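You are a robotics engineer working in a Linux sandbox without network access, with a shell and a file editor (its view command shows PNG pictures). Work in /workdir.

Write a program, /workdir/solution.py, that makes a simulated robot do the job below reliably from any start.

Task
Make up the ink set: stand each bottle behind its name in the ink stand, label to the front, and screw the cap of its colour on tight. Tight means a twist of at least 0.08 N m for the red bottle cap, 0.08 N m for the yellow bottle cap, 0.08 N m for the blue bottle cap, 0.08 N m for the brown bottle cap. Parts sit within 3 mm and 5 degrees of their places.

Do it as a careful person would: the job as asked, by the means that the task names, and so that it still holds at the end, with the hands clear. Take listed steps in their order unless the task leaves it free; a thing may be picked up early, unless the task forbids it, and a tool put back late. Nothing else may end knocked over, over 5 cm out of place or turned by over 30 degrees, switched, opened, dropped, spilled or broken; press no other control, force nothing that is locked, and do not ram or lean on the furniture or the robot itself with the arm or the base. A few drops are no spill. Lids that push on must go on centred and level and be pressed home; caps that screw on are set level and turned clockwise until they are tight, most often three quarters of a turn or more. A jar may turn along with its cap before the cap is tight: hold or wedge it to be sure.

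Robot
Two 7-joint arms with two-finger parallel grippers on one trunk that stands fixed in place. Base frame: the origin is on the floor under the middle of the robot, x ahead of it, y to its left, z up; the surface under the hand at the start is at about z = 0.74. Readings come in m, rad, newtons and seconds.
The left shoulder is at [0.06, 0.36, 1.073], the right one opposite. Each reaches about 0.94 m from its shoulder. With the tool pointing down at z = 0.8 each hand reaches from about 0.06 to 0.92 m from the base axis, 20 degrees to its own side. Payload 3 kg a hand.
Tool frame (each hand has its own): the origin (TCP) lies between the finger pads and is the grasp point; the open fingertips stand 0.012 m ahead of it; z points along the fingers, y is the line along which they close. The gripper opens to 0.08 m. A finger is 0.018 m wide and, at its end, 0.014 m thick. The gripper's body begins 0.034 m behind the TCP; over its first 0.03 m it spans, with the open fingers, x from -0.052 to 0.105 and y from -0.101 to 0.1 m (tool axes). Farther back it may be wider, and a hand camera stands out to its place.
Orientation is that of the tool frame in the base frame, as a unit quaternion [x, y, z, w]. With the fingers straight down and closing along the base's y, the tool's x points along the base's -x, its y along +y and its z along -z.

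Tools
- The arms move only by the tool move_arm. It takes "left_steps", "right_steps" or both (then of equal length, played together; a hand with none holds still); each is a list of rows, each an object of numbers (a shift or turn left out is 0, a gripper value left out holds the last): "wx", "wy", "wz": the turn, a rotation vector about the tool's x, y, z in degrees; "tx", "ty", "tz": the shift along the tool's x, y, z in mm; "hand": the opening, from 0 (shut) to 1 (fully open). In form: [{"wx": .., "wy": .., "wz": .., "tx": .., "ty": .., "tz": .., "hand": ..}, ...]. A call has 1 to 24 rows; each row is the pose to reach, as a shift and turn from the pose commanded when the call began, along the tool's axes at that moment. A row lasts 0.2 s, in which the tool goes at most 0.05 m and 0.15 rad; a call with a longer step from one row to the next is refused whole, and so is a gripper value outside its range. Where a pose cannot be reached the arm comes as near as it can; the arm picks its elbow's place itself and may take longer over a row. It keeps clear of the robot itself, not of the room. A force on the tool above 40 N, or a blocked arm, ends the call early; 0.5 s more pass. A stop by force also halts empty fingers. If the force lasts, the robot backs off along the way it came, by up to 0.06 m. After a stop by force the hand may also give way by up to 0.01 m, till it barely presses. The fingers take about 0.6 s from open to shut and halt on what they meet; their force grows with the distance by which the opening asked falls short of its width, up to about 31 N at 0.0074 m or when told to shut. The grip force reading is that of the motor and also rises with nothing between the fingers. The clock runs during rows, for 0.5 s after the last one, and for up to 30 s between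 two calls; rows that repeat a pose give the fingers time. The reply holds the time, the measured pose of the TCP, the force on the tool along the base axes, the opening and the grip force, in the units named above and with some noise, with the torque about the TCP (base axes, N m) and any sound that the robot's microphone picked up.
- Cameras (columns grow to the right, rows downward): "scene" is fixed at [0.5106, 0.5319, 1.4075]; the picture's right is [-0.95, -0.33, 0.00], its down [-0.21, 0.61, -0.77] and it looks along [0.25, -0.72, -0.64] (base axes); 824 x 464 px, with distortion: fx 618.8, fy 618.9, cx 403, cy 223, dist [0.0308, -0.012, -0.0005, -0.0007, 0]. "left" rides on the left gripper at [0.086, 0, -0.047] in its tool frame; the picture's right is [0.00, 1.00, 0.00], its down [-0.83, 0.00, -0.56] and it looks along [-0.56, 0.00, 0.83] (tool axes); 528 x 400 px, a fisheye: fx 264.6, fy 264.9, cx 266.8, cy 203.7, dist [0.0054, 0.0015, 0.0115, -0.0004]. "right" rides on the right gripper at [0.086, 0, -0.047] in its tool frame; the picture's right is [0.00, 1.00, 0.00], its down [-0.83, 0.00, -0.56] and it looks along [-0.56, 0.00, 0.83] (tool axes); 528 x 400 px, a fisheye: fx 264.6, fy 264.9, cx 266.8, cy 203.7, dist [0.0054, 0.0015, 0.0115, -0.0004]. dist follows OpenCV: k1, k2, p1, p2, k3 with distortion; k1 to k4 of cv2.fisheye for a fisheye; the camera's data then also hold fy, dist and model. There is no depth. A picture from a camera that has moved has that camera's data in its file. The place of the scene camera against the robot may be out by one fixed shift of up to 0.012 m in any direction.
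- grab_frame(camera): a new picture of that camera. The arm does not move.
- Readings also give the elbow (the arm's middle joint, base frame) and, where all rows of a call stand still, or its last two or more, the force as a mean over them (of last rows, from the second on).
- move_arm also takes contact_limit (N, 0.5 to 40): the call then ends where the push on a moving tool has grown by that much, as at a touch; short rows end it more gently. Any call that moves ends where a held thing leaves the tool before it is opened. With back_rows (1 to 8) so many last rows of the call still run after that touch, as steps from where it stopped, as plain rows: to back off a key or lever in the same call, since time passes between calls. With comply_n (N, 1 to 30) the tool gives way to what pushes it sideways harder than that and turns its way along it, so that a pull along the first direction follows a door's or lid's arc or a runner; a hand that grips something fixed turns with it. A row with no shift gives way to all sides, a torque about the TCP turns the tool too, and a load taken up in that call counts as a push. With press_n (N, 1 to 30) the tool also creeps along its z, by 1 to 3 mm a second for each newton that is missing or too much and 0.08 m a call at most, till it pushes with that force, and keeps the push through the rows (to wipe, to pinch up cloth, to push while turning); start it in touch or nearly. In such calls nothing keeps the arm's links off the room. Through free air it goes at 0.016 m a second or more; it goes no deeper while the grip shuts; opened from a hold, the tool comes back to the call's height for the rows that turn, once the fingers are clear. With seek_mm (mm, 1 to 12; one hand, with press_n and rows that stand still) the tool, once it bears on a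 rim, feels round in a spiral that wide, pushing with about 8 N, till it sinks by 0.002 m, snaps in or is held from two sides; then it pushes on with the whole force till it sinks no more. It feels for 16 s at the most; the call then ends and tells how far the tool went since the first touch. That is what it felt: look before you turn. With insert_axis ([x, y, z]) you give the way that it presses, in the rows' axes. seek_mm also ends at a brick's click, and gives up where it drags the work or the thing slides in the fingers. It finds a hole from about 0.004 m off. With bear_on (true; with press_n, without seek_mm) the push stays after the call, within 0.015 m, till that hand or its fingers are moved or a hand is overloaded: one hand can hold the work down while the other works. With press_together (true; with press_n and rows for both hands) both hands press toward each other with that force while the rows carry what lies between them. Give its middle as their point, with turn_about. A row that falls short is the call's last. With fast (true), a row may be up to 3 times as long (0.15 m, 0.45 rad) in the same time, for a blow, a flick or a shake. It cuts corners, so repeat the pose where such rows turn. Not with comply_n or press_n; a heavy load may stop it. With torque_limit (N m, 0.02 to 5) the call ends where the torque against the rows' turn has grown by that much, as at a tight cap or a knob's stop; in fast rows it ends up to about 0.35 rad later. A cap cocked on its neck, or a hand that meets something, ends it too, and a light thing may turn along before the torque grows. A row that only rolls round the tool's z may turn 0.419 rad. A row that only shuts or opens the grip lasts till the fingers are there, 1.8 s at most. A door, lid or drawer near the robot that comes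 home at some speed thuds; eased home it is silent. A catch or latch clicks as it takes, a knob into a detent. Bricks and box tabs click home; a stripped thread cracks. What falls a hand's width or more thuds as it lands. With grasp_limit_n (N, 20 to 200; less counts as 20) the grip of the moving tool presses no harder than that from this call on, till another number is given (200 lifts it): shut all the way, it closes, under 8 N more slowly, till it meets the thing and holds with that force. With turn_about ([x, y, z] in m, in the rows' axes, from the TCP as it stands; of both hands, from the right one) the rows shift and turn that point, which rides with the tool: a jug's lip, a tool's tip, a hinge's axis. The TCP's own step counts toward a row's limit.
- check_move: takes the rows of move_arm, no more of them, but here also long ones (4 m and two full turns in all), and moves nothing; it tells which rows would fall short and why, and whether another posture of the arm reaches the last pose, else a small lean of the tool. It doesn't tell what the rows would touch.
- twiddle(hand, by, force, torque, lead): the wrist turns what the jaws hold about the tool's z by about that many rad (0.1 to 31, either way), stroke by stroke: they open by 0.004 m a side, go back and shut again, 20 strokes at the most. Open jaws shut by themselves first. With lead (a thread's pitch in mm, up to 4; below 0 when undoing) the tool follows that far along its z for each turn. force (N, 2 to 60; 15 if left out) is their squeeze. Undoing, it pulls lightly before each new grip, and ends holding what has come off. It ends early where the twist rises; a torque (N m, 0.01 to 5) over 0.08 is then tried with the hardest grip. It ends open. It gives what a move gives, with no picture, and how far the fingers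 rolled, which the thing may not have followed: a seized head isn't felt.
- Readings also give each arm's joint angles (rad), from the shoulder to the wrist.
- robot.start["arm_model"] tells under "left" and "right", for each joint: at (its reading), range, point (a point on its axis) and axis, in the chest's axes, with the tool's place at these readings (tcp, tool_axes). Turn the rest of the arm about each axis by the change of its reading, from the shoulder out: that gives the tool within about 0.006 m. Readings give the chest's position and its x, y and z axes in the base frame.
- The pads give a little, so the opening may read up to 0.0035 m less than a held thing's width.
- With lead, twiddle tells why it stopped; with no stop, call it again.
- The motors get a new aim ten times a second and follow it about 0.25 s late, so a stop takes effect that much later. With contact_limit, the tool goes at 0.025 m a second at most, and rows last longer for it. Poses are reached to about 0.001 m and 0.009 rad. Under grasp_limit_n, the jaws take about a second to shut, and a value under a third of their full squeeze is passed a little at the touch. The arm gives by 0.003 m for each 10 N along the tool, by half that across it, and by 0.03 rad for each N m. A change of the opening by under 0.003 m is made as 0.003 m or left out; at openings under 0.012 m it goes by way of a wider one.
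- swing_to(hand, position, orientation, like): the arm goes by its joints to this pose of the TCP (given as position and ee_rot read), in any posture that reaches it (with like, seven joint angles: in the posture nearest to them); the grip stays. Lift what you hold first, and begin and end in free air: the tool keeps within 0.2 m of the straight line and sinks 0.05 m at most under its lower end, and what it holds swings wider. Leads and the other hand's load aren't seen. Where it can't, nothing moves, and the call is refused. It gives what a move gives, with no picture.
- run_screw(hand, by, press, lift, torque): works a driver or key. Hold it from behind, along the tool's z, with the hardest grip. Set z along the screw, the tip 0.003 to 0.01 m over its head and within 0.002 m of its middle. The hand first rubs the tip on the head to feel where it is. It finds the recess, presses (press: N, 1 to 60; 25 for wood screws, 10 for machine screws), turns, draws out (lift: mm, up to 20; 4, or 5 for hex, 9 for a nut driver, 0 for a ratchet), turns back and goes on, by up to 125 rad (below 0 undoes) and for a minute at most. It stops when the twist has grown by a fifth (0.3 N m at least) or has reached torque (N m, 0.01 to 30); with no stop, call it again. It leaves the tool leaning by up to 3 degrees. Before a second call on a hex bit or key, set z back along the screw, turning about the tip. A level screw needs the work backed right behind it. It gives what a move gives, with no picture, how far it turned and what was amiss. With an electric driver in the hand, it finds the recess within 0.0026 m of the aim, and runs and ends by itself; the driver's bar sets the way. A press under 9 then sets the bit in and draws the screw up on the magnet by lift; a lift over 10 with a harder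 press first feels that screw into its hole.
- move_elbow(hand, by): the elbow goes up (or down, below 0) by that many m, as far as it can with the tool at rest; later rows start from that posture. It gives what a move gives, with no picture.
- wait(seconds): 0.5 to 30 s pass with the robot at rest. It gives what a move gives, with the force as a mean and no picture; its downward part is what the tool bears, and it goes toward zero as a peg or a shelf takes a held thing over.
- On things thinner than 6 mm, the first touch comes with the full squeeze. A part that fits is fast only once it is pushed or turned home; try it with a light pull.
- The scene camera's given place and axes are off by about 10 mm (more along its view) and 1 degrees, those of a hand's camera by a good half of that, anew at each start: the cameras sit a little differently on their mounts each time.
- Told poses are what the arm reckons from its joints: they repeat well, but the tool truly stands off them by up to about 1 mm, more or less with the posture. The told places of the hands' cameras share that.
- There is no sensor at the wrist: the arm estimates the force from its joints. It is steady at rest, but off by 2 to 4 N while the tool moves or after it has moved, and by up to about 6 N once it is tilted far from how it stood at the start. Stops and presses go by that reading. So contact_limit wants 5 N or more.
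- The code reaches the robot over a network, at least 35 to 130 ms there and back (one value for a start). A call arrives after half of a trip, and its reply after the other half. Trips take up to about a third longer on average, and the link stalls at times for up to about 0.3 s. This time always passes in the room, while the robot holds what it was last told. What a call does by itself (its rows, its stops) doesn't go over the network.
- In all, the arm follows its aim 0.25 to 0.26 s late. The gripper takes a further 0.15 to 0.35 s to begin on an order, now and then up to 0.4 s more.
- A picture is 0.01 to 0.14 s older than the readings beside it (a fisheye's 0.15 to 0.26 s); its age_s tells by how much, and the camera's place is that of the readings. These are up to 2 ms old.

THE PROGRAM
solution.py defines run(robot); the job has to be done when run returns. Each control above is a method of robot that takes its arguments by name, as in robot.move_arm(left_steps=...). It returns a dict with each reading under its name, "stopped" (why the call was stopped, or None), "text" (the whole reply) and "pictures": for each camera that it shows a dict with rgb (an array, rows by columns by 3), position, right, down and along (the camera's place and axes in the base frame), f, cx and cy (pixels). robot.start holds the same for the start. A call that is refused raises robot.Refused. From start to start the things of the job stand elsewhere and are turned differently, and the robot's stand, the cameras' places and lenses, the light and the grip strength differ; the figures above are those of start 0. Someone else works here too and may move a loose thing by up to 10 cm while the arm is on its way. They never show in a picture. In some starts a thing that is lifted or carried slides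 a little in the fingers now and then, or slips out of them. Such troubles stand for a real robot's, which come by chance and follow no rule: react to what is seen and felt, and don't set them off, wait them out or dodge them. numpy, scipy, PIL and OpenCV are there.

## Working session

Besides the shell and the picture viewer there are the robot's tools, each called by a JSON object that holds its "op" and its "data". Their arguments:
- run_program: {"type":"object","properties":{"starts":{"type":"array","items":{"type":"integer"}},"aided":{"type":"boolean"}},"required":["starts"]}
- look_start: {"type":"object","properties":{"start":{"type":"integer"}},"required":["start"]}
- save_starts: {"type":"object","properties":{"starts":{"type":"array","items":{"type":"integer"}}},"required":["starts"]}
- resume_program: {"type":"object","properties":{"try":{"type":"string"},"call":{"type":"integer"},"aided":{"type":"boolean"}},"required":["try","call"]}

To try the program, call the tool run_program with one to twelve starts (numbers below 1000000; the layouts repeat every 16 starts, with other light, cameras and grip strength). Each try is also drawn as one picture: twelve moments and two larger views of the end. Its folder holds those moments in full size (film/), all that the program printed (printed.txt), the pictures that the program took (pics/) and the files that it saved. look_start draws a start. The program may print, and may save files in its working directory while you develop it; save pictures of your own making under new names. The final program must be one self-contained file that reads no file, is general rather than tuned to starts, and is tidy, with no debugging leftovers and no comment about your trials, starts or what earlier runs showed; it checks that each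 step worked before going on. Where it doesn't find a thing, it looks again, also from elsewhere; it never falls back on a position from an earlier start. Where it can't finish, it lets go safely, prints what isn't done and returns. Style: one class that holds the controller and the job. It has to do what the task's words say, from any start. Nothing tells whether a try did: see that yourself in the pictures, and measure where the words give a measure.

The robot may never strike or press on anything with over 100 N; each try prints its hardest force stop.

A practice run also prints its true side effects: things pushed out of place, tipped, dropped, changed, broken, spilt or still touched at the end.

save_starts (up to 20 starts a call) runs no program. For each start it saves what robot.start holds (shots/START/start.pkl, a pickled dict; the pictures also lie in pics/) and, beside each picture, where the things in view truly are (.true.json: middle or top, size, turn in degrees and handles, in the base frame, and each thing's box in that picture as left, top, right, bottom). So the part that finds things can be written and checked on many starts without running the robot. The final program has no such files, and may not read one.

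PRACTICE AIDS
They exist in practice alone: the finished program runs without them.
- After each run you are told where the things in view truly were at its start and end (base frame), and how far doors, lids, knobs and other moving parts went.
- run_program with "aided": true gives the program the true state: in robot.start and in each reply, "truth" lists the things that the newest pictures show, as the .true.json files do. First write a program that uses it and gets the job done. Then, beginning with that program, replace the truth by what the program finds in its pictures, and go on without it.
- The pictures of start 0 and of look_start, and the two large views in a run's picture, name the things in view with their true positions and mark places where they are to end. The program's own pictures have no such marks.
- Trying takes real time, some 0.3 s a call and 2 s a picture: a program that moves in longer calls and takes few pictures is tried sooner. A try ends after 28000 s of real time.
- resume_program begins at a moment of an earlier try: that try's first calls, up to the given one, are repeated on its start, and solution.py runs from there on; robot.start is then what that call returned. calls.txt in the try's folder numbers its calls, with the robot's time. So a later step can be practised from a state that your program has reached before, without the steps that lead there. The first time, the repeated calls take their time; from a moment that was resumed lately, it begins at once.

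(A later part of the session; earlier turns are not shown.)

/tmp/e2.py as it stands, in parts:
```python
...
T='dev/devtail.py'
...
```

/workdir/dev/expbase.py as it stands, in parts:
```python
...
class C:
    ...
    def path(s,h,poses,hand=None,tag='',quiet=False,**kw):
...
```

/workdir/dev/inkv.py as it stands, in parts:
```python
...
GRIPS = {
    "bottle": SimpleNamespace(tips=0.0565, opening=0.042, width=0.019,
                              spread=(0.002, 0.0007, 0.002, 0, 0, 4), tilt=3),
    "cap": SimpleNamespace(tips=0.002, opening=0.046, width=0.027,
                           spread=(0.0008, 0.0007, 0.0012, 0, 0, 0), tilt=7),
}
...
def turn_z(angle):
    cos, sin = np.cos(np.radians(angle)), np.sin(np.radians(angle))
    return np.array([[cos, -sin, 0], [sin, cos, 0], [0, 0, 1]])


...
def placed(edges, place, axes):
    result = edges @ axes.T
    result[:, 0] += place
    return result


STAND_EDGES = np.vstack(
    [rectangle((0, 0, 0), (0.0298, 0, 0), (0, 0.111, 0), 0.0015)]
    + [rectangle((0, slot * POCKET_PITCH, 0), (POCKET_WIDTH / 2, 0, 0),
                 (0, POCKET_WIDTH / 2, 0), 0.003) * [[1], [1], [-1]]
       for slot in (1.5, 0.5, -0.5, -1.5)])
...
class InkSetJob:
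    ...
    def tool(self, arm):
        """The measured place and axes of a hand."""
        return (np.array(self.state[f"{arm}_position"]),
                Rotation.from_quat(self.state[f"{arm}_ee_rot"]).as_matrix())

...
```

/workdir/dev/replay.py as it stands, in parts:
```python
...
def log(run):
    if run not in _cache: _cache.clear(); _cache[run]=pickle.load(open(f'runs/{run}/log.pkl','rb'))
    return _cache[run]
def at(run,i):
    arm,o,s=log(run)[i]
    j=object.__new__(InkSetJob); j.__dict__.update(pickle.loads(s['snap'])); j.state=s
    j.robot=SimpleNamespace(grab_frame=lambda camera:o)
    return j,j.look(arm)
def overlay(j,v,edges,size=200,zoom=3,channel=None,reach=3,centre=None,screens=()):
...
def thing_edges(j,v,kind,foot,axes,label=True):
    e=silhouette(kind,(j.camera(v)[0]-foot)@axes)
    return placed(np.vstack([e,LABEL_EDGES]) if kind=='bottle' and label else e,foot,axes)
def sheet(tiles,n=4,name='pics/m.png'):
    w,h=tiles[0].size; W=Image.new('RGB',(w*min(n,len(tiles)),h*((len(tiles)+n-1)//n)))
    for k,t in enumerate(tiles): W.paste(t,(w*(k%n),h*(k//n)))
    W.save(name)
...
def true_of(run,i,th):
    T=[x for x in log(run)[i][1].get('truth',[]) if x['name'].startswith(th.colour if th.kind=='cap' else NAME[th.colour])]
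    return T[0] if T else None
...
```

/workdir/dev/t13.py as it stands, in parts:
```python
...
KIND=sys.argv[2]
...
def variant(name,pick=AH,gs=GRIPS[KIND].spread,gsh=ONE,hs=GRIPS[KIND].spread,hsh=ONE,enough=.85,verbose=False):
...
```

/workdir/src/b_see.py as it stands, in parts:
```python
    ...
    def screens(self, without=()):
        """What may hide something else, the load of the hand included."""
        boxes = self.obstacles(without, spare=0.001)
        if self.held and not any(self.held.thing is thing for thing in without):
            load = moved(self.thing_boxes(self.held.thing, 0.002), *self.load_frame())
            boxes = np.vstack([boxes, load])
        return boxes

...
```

```bash
cd /workdir && (timeout 560 python dev/t12.py '017*' 2>&1 | tail -40) & (cd /workdir; timeout 560 python dev/t16.py '017*' cap 2>&1 | tail -20 > /tmp/t16.txt); wait; cat /tmp/t16.txt
```

```text
017_start59 22 bottle brown err [-1.3  1.   1.5] moved [-1.   0.6  0.8] tilt 1.4 37 0.84
017_start59 23 bottle brown err [-2.9  0.5  2.1] moved [-1.1  0.1  1.2] tilt 1.8 43 0.98
017_start59 24 bottle brown err [-3.9  0.5  2.2] moved [-0.4  0.   0.5] tilt 1.8 44 1.00
017_start59 25 bottle brown err [-4.2  0.9  2.5] moved [-0.4 -0.3  0.1] tilt 1.8 44 1.00
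017_start59 26 bottle brown err [-3.7  0.7  3.1] moved [ 0.3 -0.  -0.2] tilt 1.5 44 1.00
017_start59 27 bottle brown err [-3.4  0.8  2.3] moved [ 0.1 -0.2  0.3] tilt 1.7 44 1.00
017_start59 28 bottle brown err [-4.2  0.8  2.4] moved [ 0.1  0.2 -0.3] tilt 1.7 44 1.00
017_start59 29 bottle brown err [-3.2  1.1  3. ] moved [-0.2 -0.3 -0. ] tilt 1.6 44 1.00
017_start62 16 bottle yellow err [-1.6  0.2  2. ] moved [-0.  -0.1  0.4] tilt 0.6 44 1.00
017_start62 17 bottle yellow err [-1.9 -0.3  1.6] moved [ 0.1 -0.1  0.1] tilt 0.5 44 1.00
017_start62 18 bottle yellow err [-2.  -0.2  2.1] moved [-0.6 -0.1 -0.4] tilt 0.5 44 1.00
017_start63 39 bottle brown err [ 0.4 -0.1 -0.3] moved [ -1.8  -0.1 -13.9] tilt 0.4 43 0.98
017_start63 56 cap blue err [ 1.5 -1.3  0.6] moved [-0.6 -0.1  0. ] tilt 0.7 41 0.98
017_start64 33 bottle yellow err [-0.6  0.   0.6] moved [-0.3  0.1 -2. ] tilt 0.5 44 1.00
017_start64 65 cap red err [-0.7  0.8  0.2] moved [-0.3  0.2 -2.1] tilt 0.5 41 0.95
017_start66 62 cap blue err [ 3.1 -1.5 -0.4] moved [-0.3 -0.4  0. ] tilt 0.2 41 0.91
017_start66 63 cap blue err [ 3.3 -1.3  0.1] moved [-0.2  0.2  0.1] tilt 0.2 32 0.76
017_start66 64 cap blue err [ 3.1 -1.7 -0.2] moved [-0.3  0.1 -0. ] tilt 0.2 40 0.95
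017_start66 65 cap blue err [ 2.6 -1.5  0.4] moved [-0.3 -0.3  0.1] tilt 0.2 45 1.00
017_start66 66 cap blue err [ 2.3 -1.1  0.5] moved [-0.3  0.2  0.2] tilt 0.2 42 1.00
017_start66 67 cap blue err [ 1.9 -0.8  0.6] moved [-0.3  0.1  0.1] tilt 0.2 42 1.00
017_start66 69 blue lift 1.6 [0.83, 0.005, 0.813] 0.9
017_start68 63 cap blue err [ 1.  -0.4  0. ] moved [-0.3 -0.2 -0.1] tilt 2.7 40 0.89
017_start69 21 bottle red err [-1.3 -1.2  1. ] moved [-0.2 -0.1 -0.1] tilt 0.7 44 1.00
017_start69 48 cap blue err [ 0.3 -0.2  0.3] moved [-0.4  0.5 -2. ] tilt 2.3 34 0.76
017_start71 52 cap blue err [-0.2  0.2 -0.1] moved [-0.  -0.1 -0.1] tilt 4.9 36 0.88
017_start73 54 brown lift 1.5 [0.73, -0.098, 0.813] 0.76
017_start76 38 bottle blue err [ 1.5 -0.9  0.9] moved [-0.  0.  0.] tilt 0.4 43 0.98
017_start76 43 bottle brown err [1.1 1.8 0.5] moved [-0.5  0.1 -0. ] tilt 0.7 44 1.00
017_start76 71 cap yellow err [-0.8 -0.3  0.6] moved [ 0.3 -0.  -0.2] tilt 2.9 39 0.78
017_start92 51 cap blue err [-0.2 -0.3  0.5] moved [0.1 0.  0.3] tilt 2.6 33 0.69
017_start92 57 cap red err [-0.7 -0.9 -0.1] moved [-0.1  0.1  0.1] tilt 3.6 36 0.82
017_start92 71 cap yellow err [-0.3  0.  -0.1] moved [ 0.2  0.5 -0.1] tilt 3.0 32 0.73
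bottle 71 tilt [0.4 1.4 1.8] share [ 77.3  93.2 100. ] err [-0.8  0.1  0.8] [1.2 0.5 0.8]
cap 52 tilt [0.5 2.6 4.9] share [68.8 77.8 93.1] err [ 0.4 -0.2  0.2] [1.  0.6 0.4]
red 24 [78. 78. 89.] [-0.7  0.2  1.1]
yellow 24 [76. 78. 86.] [-0.6  0.2  1.2]
blue 24 [74.  78.6 86. ] [-0.8  0.3  1.6]
brown 22 [70.  78.2 86. ] [-0.9  0.2  1.5]
0 start59 60 search cap blue miss d0.21 47 0.94 blue
1 start62 12 search cap yellow miss d0.19 34 0.68 None
2 start62 12 track cap yellow miss d0.19 34 0.68 None
3 start62 13 search cap yellow miss d0.16 35 0.70 None
4 start62 13 track cap yellow miss d0.16 35 0.70 None
5 start66 41 search cap brown miss d0.21 48 0.96 brown
6 start68 30 search cap brown wrong 353 d0.28 19 0.68 brown
{('cap', 'search'): np.int64(259), ('cap', 'track'): np.int64(259)}
```

```bash
cd /workdir && cat dev/r11.py; cat dev/replay.py; grep -n "" runs/017_start66/trace.txt | sed -n '/view6[01]/,/view69/p' | cut -c1-210 | head -70
```

```text
import sys; sys.path.insert(0,'dev')
from replay import *
tiles=[]
for spec in sys.argv[1:]:
    run,k,kind,col=spec.split(':'); k=int(k)
    j,v=at(run,k); th=j.things[kind,col]; T=true_of(run,k,th)
    sc=j.screens(without=[th,j.things['bottle',th.colour]])
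    tf=np.array(T['centre'])-(0,0,.008 if kind=='cap' else .035); ax=turn_z(T['yaw']+90)
    fit=j.fit_thing(v,kind,tf,ax,(.003,.003,0,0,0,4),.003,sc,kind=='bottle',j.pose[v.arm][3])
    c=j.project(v,tf+(0,0,.008 if kind=='cap' else .04))
    tiles.append(overlay(j,v,thing_edges(j,v,kind,fit.foot,fit.axes),size=130,zoom=3,centre=c,screens=sc,reach=2))
    across = np.linspace(-0.009, 0.009, 6); ins=tf+lattice(across,across,np.linspace(.002,.014,6))
    print(spec,j.pose[v.arm][3:],(fit.foot-tf)@turn_z(j.pose[v.arm][3])*1000,fit.count,'%.2f'%fit.share,j.colour_at(v,kind,fit.foot,sc),j.tones(v,ins).reshape(-1,3).mean(0),j.grey[v.arm])
sheet(tiles,4)
import sys,pickle,numpy as np; sys.path.insert(0,'dev')
from inkv import *
from PIL import Image, ImageDraw
np.set_printoptions(precision=2,suppress=True,linewidth=200)
_cache={}
def log(run):
    if run not in _cache: _cache.clear(); _cache[run]=pickle.load(open(f'runs/{run}/log.pkl','rb'))
    return _cache[run]
def at(run,i):
    arm,o,s=log(run)[i]
    j=object.__new__(InkSetJob); j.__dict__.update(pickle.loads(s['snap'])); j.state=s
    j.robot=SimpleNamespace(grab_frame=lambda camera:o)
    return j,j.look(arm)
def overlay(j,v,edges,size=200,zoom=3,channel=None,reach=3,centre=None,screens=()):
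    px=j.project(v,edges[:,0]); c=(px.mean(0) if centre is None else centre).astype(int); o=c-size//2
    im=Image.fromarray(v.rgb.astype(np.uint8)).crop((*o,*(o+size))).resize((size*zoom,)*2,Image.BICUBIC); d=ImageDraw.Draw(im)
    e,n,g=j.find_edges(v,edges,reach,channel); vis=j.visible(v,edges[:,0],screens)
    for p,q,gg,ok in zip(px,e,g,vis):
        p=(p-o+.5)*zoom; q=(q-o+.5)*zoom
        d.ellipse([*(p-1.2),*(p+1.2)],fill=(0,255,0) if ok else (0,0,255))
        if ok and gg>3.5: d.ellipse([*(q-1),*(q+1)],fill=(255,0,255))
    return im.rotate(180)
def thing_edges(j,v,kind,foot,axes,label=True):
    e=silhouette(kind,(j.camera(v)[0]-foot)@axes)
    return placed(np.vstack([e,LABEL_EDGES]) if kind=='bottle' and label else e,foot,axes)
def sheet(tiles,n=4,name='pics/m.png'):
    w,h=tiles[0].size; W=Image.new('RGB',(w*min(n,len(tiles)),h*((len(tiles)+n-1)//n)))
    for k,t in enumerate(tiles): W.paste(t,(w*(k%n),h*(k//n)))
    W.save(name)
NAME=dict(red='madder', yellow='weld', blue='woad', brown='walnut')
def true_of(run,i,th):
    T=[x for x in log(run)[i][1].get('truth',[]) if x['name'].startswith(th.colour if th.kind=='cap' else NAME[th.colour])]
    return T[0] if T else None
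def recal(run,arm):
    i0=[i for i,e in enumerate(log(run)) if e[0]==arm and i>=2][:4]
    vs=[];pads=[]
    for i in i0:
        j,v=at(run,i); vs.append(v)
        pad = placed(PAD_EDGES, (0, j.opening(arm) / 2, 0), np.eye(3))
        pads.append(placed(np.vstack([pad, pad * (1, -1, 1)]), *j.tool(arm)))
    j.fit_mount(vs,pads); return j.mount[arm]
148: 804.4   measure view60 blue cap fit([ 824.5 -198.1  740. ] h0.0 tilt[-0. -0.] n41 0.82)
149: 807.8   measure view61 blue cap fit([ 824.4 -197.8  740.3] h0.0 tilt[-0. -0.] n34 0.81)
150: 807.8  PICK = True 
151: 814.6  measure view62 blue cap fit([829.3   4.2 828.7] h0.0 tilt[-0.2 -0. ] n40 0.89)
152: 814.6  measure view62 blue cap fit([829.1   3.9 828.8] h0.0 tilt[ 0.  -0.1] n40 0.89)
153: 814.6  stand view62 [ 0.2 -0.6  0.1  0. ]
154: 818.4  TRUE OFFSET blue cap right [829.1   4.9 827.7  39.5  20.9   0. ] [-4. -1.] -26.0 0 z 0.831
155: 821.0   MOVE right False [829.1   4.9 824.7  39.5  20.9   0. ] err [-0.1 -0.2 10.1] [ 0.1 -0.2 -0.1] F [0.1, 0.4, 0.8] Tz -0.08 op 0.0268 stopped in row 10 (right hand): the force on the tool changed by as
156: 821.0  LOWER [829.1   4.9 827.7  39.5  20.9   0. ] = 0.0071 
157: 822.2  measure view63 blue cap fit([828.1   4.3 826.3] h0.0 tilt[ 0.2 -0. ] n32 0.76)
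158: 822.2  measure view63 blue cap fit([827.9   4.3 826.3] h0.0 tilt[ 0.3 -0.2] n33 0.79)
159: 822.2  stand view63 [-0.1 -0.1  0.2 -0.1]
160: 826.0  TRUE OFFSET blue cap right [829.2   4.8 827.7  39.5  20.9   0. ] [-3. -1.] -26.0 0 z 0.831
161: 828.3   MOVE right False [829.2   4.8 824.7  39.5  20.9   0. ] err [ 0.3 -0.9  9.9] [ 0.3 -0.4  0.4] F [-1.1, -0.2, 1.6] Tz -0.15 op 0.0268 stopped in row 8 (right hand): the force on the tool changed by a
162: 828.3  LOWER [829.2   4.8 827.7  39.5  20.9   0. ] = 0.0069 
163: 829.5  measure view64 blue cap fit([828.2   4.1 826.9] h0.0 tilt[-0.1  0.4] n39 0.93)
164: 829.5  measure view64 blue cap fit([827.9   3.9 826.9] h0.0 tilt[-0.   0.3] n39 0.93)
165: 829.5  stand view64 [-0.1  0.2  0.1  0. ]
166: 833.3  TRUE OFFSET blue cap right [830.3   5.9 827.6  39.5  20.9   0. ] [-2. -0.] -26.0 0 z 0.831
167: 835.7   MOVE right False [830.3   5.9 824.6  39.5  20.9   0. ] err [0.2 0.1 9.6] [ 0.1  0.  -0. ] F [-0.4, -1.0, 1.3] Tz -0.17 op 0.0268 stopped in row 9 (right hand): the force on the tool changed by as m
168: 835.7  LOWER [830.3   5.9 827.6  39.5  20.9   0. ] = 0.0066 
169: 836.9  measure view65 blue cap fit([828.8   4.9 827.6] h0.0 tilt[ 0.  -0.1] n44 0.98)
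170: 836.9  measure view65 blue cap fit([828.6   4.7 827.6] h0.0 tilt[ 0.1 -0.2] n44 0.98)
171: 836.9  stand view65 [ 0.1 -0.   0.1  0.1]
172: 838.3  TRUE OFFSET blue cap right [828.6   4.6 827.6  39.5  20.9   0. ] [-3. -2.] -26.0 0 z 0.831
173: 840.8   MOVE right False [828.6   4.6 824.6  39.5  20.9   0. ] err [ 0.2  0.2 10. ] [-0.2 -0.3 -0. ] F [-1.2, -0.2, 1.1] Tz -0.33 op 0.0268 stopped in row 9 (right hand): the force on the tool changed by a
174: 840.8  LOWER [828.6   4.6 827.6  39.5  20.9   0. ] = 0.0070 
175: 842.0  measure view66 blue cap fit([827.3   3.1 826.7] h0.0 tilt[0.  0.3] n40 0.95)
176: 842.0  measure view66 blue cap fit([827.    3.  826.7] h0.0 tilt[0.2 0.3] n40 0.95)
177: 842.0  stand view66 [-0.1  0.1  0.1  0. ]
178: 843.4  TRUE OFFSET blue cap right [829.1   6.6 827.4  39.5  20.9   0. ] [-3. -0.] -26.0 0 z 0.831
179: 846.0   MOVE right False [829.1   6.6 824.4  39.5  20.9   0. ] err [ 0.7  0.  10.1] [0.2 0.  0.4] F [-1.1, -1.3, 2.7] Tz -0.18 op 0.0268 stopped in row 9 (right hand): the force on the tool changed by as m
180: 846.0  LOWER [829.1   6.6 827.4  39.5  20.9   0. ] = 0.0071 
181: 847.2  measure view67 blue cap fit([827.9   5.1 826.7] h0.0 tilt[-0.1  0.4] n42 1.00)
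182: 847.2  measure view67 blue cap fit([827.6   5.  826.8] h0.0 tilt[0.  0.3] n41 0.98)
183: 847.2  stand view67 [ 0.1 -0.   0.2 -0.1]
184: 851.0  TRUE OFFSET blue cap right [831.1   4.7 827.3  39.5  20.9   0. ] [-1. -1.] -26.0 0 z 0.831
185: 854.0  LOWER [831.1   4.7 827.3  39.5  20.9   0. ] = 0.0006 
186: 857.6  RELEASE placed 0.0370 = None 
187: 857.6   PLAN_STROKES blue cap = (right,[828.9   4.5 823.9  60.   21.    0. ],[828.9   4.5 823.7  30.   21.    0. ]) 
188: 860.6    stand view68 NO FIT
189: 860.6    measure_best view68 blue cap fit([829.8   3.8 811.6] h0.0 tilt[0. 0.] n41 0.82)
190: 860.6   CAP_LIFT right blue cap = 0.0066 
191:1205.9   TWISTS [-0.02, 0.01, 0.07, 0.03, -0.01, 0.0, 0.0, 0.02, 0.02, 0.0, -0.01, -0.01, -0.01, -0.01, 0.0, -0.05, -0.02, 0.01, 0.02, -0.01, 0.01, -0.01, -0.01, 0.09, 0.15, 0.15, 0.21, 0.13, 0.03, 0.07, 0.
192:1207.5    stand view69 NO FIT
```

```bash
cd /workdir && cat > dev/r12.py <<'EOF'
import sys; sys.path.insert(0,'dev')
from replay import *
run=sys.argv[1]; tiles=[]
for k in map(int,sys.argv[2].split(',')):
    j,v=at(run,k); th=j.held.thing if j.held else j.things[sys.argv[3],sys.argv[4]]; T=true_of(run,k,th)
    p,R=j.tool(v.arm)
    tf=np.array(T['centre'])-(0,0,.008)
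    print(k,'tool',p*1000,'true',tf*1000,'in hand',(tf-p)@R*1000,'est',j.held and j.held.foot*1000,'stand',j.stand*[1000,1000,1000,1],[x['centre'] for x in log(run)[k][1]['truth'] if x['name']=='ink stand'], j.mount[v.arm]*1000)
    e=np.vstack([thing_edges(j,v,'cap',tf,np.eye(3)),placed(STAND_EDGES,j.stand[:3],turn_z(j.stand[3]))])
    tiles.append(overlay(j,v,e,size=330,zoom=2,centre=np.array([265,230]),screens=j.screens(without=[th]),reach=2))
sheet(tiles,2)
EOF
python dev/r12.py 017_start66 60,61,62,67 cap blue
```

```text
60 tool [ 822.8 -197.2  781.7] true [ 822. -197.  740.] in hand [15.52  0.35 38.71] est None stand [828.91  30.98 768.    -0.53] [[0.83, 0.031, 0.754]] [ 0.06  2.38 -7.17 -3.85 -5.61 -4.1 ]
61 tool [ 824.6 -197.9  756.9] true [ 822. -198.  740.] in hand [ 8.44  0.35 14.86] est None stand [828.91  30.98 768.    -0.53] [[0.83, 0.031, 0.754]] [ 0.06  2.38 -7.17 -3.85 -5.61 -4.1 ]
62 tool [829.4   4.7 845.3] true [827.   4. 829.] in hand [ 8.02  1.02 14.37] est [ 6.1   0.09 15.43] stand [828.91  30.98 768.    -0.53] [[0.83, 0.031, 0.754]] [ 0.06  2.38 -7.17 -3.85 -5.61 -4.1 ]
67 tool [829.2   6.4 842.9] true [827.   5. 826.] in hand [ 8.42  0.42 14.88] est [ 7.23 -0.15 14.63] stand [829.01  30.48 768.    -0.43] [[0.83, 0.031, 0.754]] [ 0.06  2.38 -7.17 -3.85 -5.61 -4.1 ]
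```

View /workdir/pics/m.png

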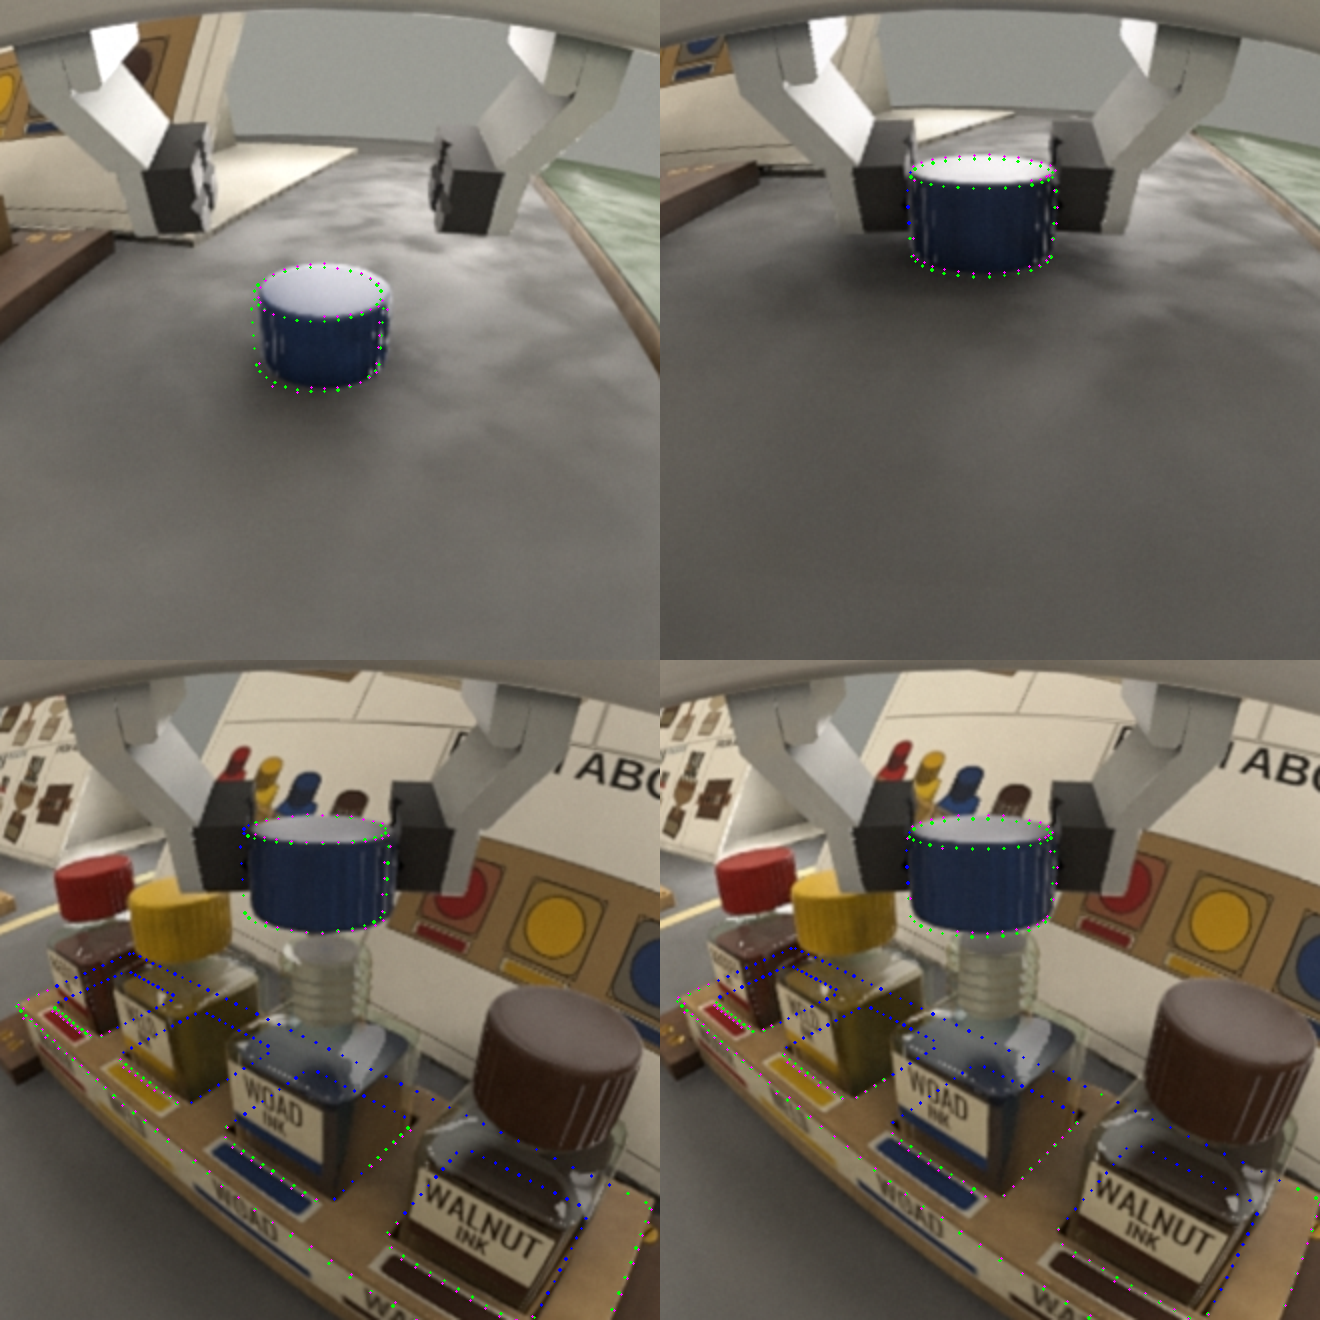

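```bash
cd /workdir && cat > dev/t18.py <<'EOF'
import sys
src=open('dev/t13.py').read().split("if __name__")[0]
exec(src)
import builtins
G=GRIPS[KIND].spread
for ob in [(0.003,0.003,0,0,0,4),(0.003,0.003,0.0005,0,0,4),(0.001,0.003,0.0005,0,0,4),(0.0005,0.003,0.001,0,0,4)]:
    ON_BENCH=ob
    variant(str(ob),verbose=False)
EOF
timeout 570 python dev/t18.py '01[67]*' cap
```

```text
(0.003, 0.003, 0, 0, 0, 4) 91
    grip [0.2 0.  0.1] sd [0.73, 0.68, 0.26] max [2.4 2.3 0.7]
    kept [ 0.1 -0.   0.3] sd [0.89, 0.54, 0.7] max [3.4 1.3 2.6]
    fresh [ 0.1 -0.   0.2] sd [0.82, 0.49, 0.4] max [3.1 1.5 1.1]
(0.003, 0.003, 0.0005, 0, 0, 4) 91
    grip [0.2 0.  0.2] sd [0.69, 0.68, 0.29] max [2.1 2.3 0.8]
    kept [ 0.1 -0.   0.3] sd [0.86, 0.54, 0.71] max [3.2 1.4 2.5]
    fresh [ 0.1 -0.   0.2] sd [0.8, 0.49, 0.4] max [2.8 1.5 1. ]
(0.001, 0.003, 0.0005, 0, 0, 4) 91
    grip [0.2 0.  0.2] sd [0.67, 0.68, 0.29] max [1.5 2.3 0.8]
    kept [ 0.1 -0.   0.3] sd [0.82, 0.54, 0.71] max [2.5 1.4 2.6]
    fresh [ 0.  -0.   0.2] sd [0.77, 0.49, 0.4] max [2.  1.6 1. ]
(0.0005, 0.003, 0.001, 0, 0, 4) 91
    grip [0.1 0.  0.2] sd [0.65, 0.68, 0.31] max [1.4 2.3 0.9]
    kept [ 0.  -0.   0.3] sd [0.8, 0.54, 0.72] max [1.9 1.4 2.8]
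    fresh [ 0.  -0.   0.2] sd [0.76, 0.49, 0.4] max [1.8 1.6 1. ]
```

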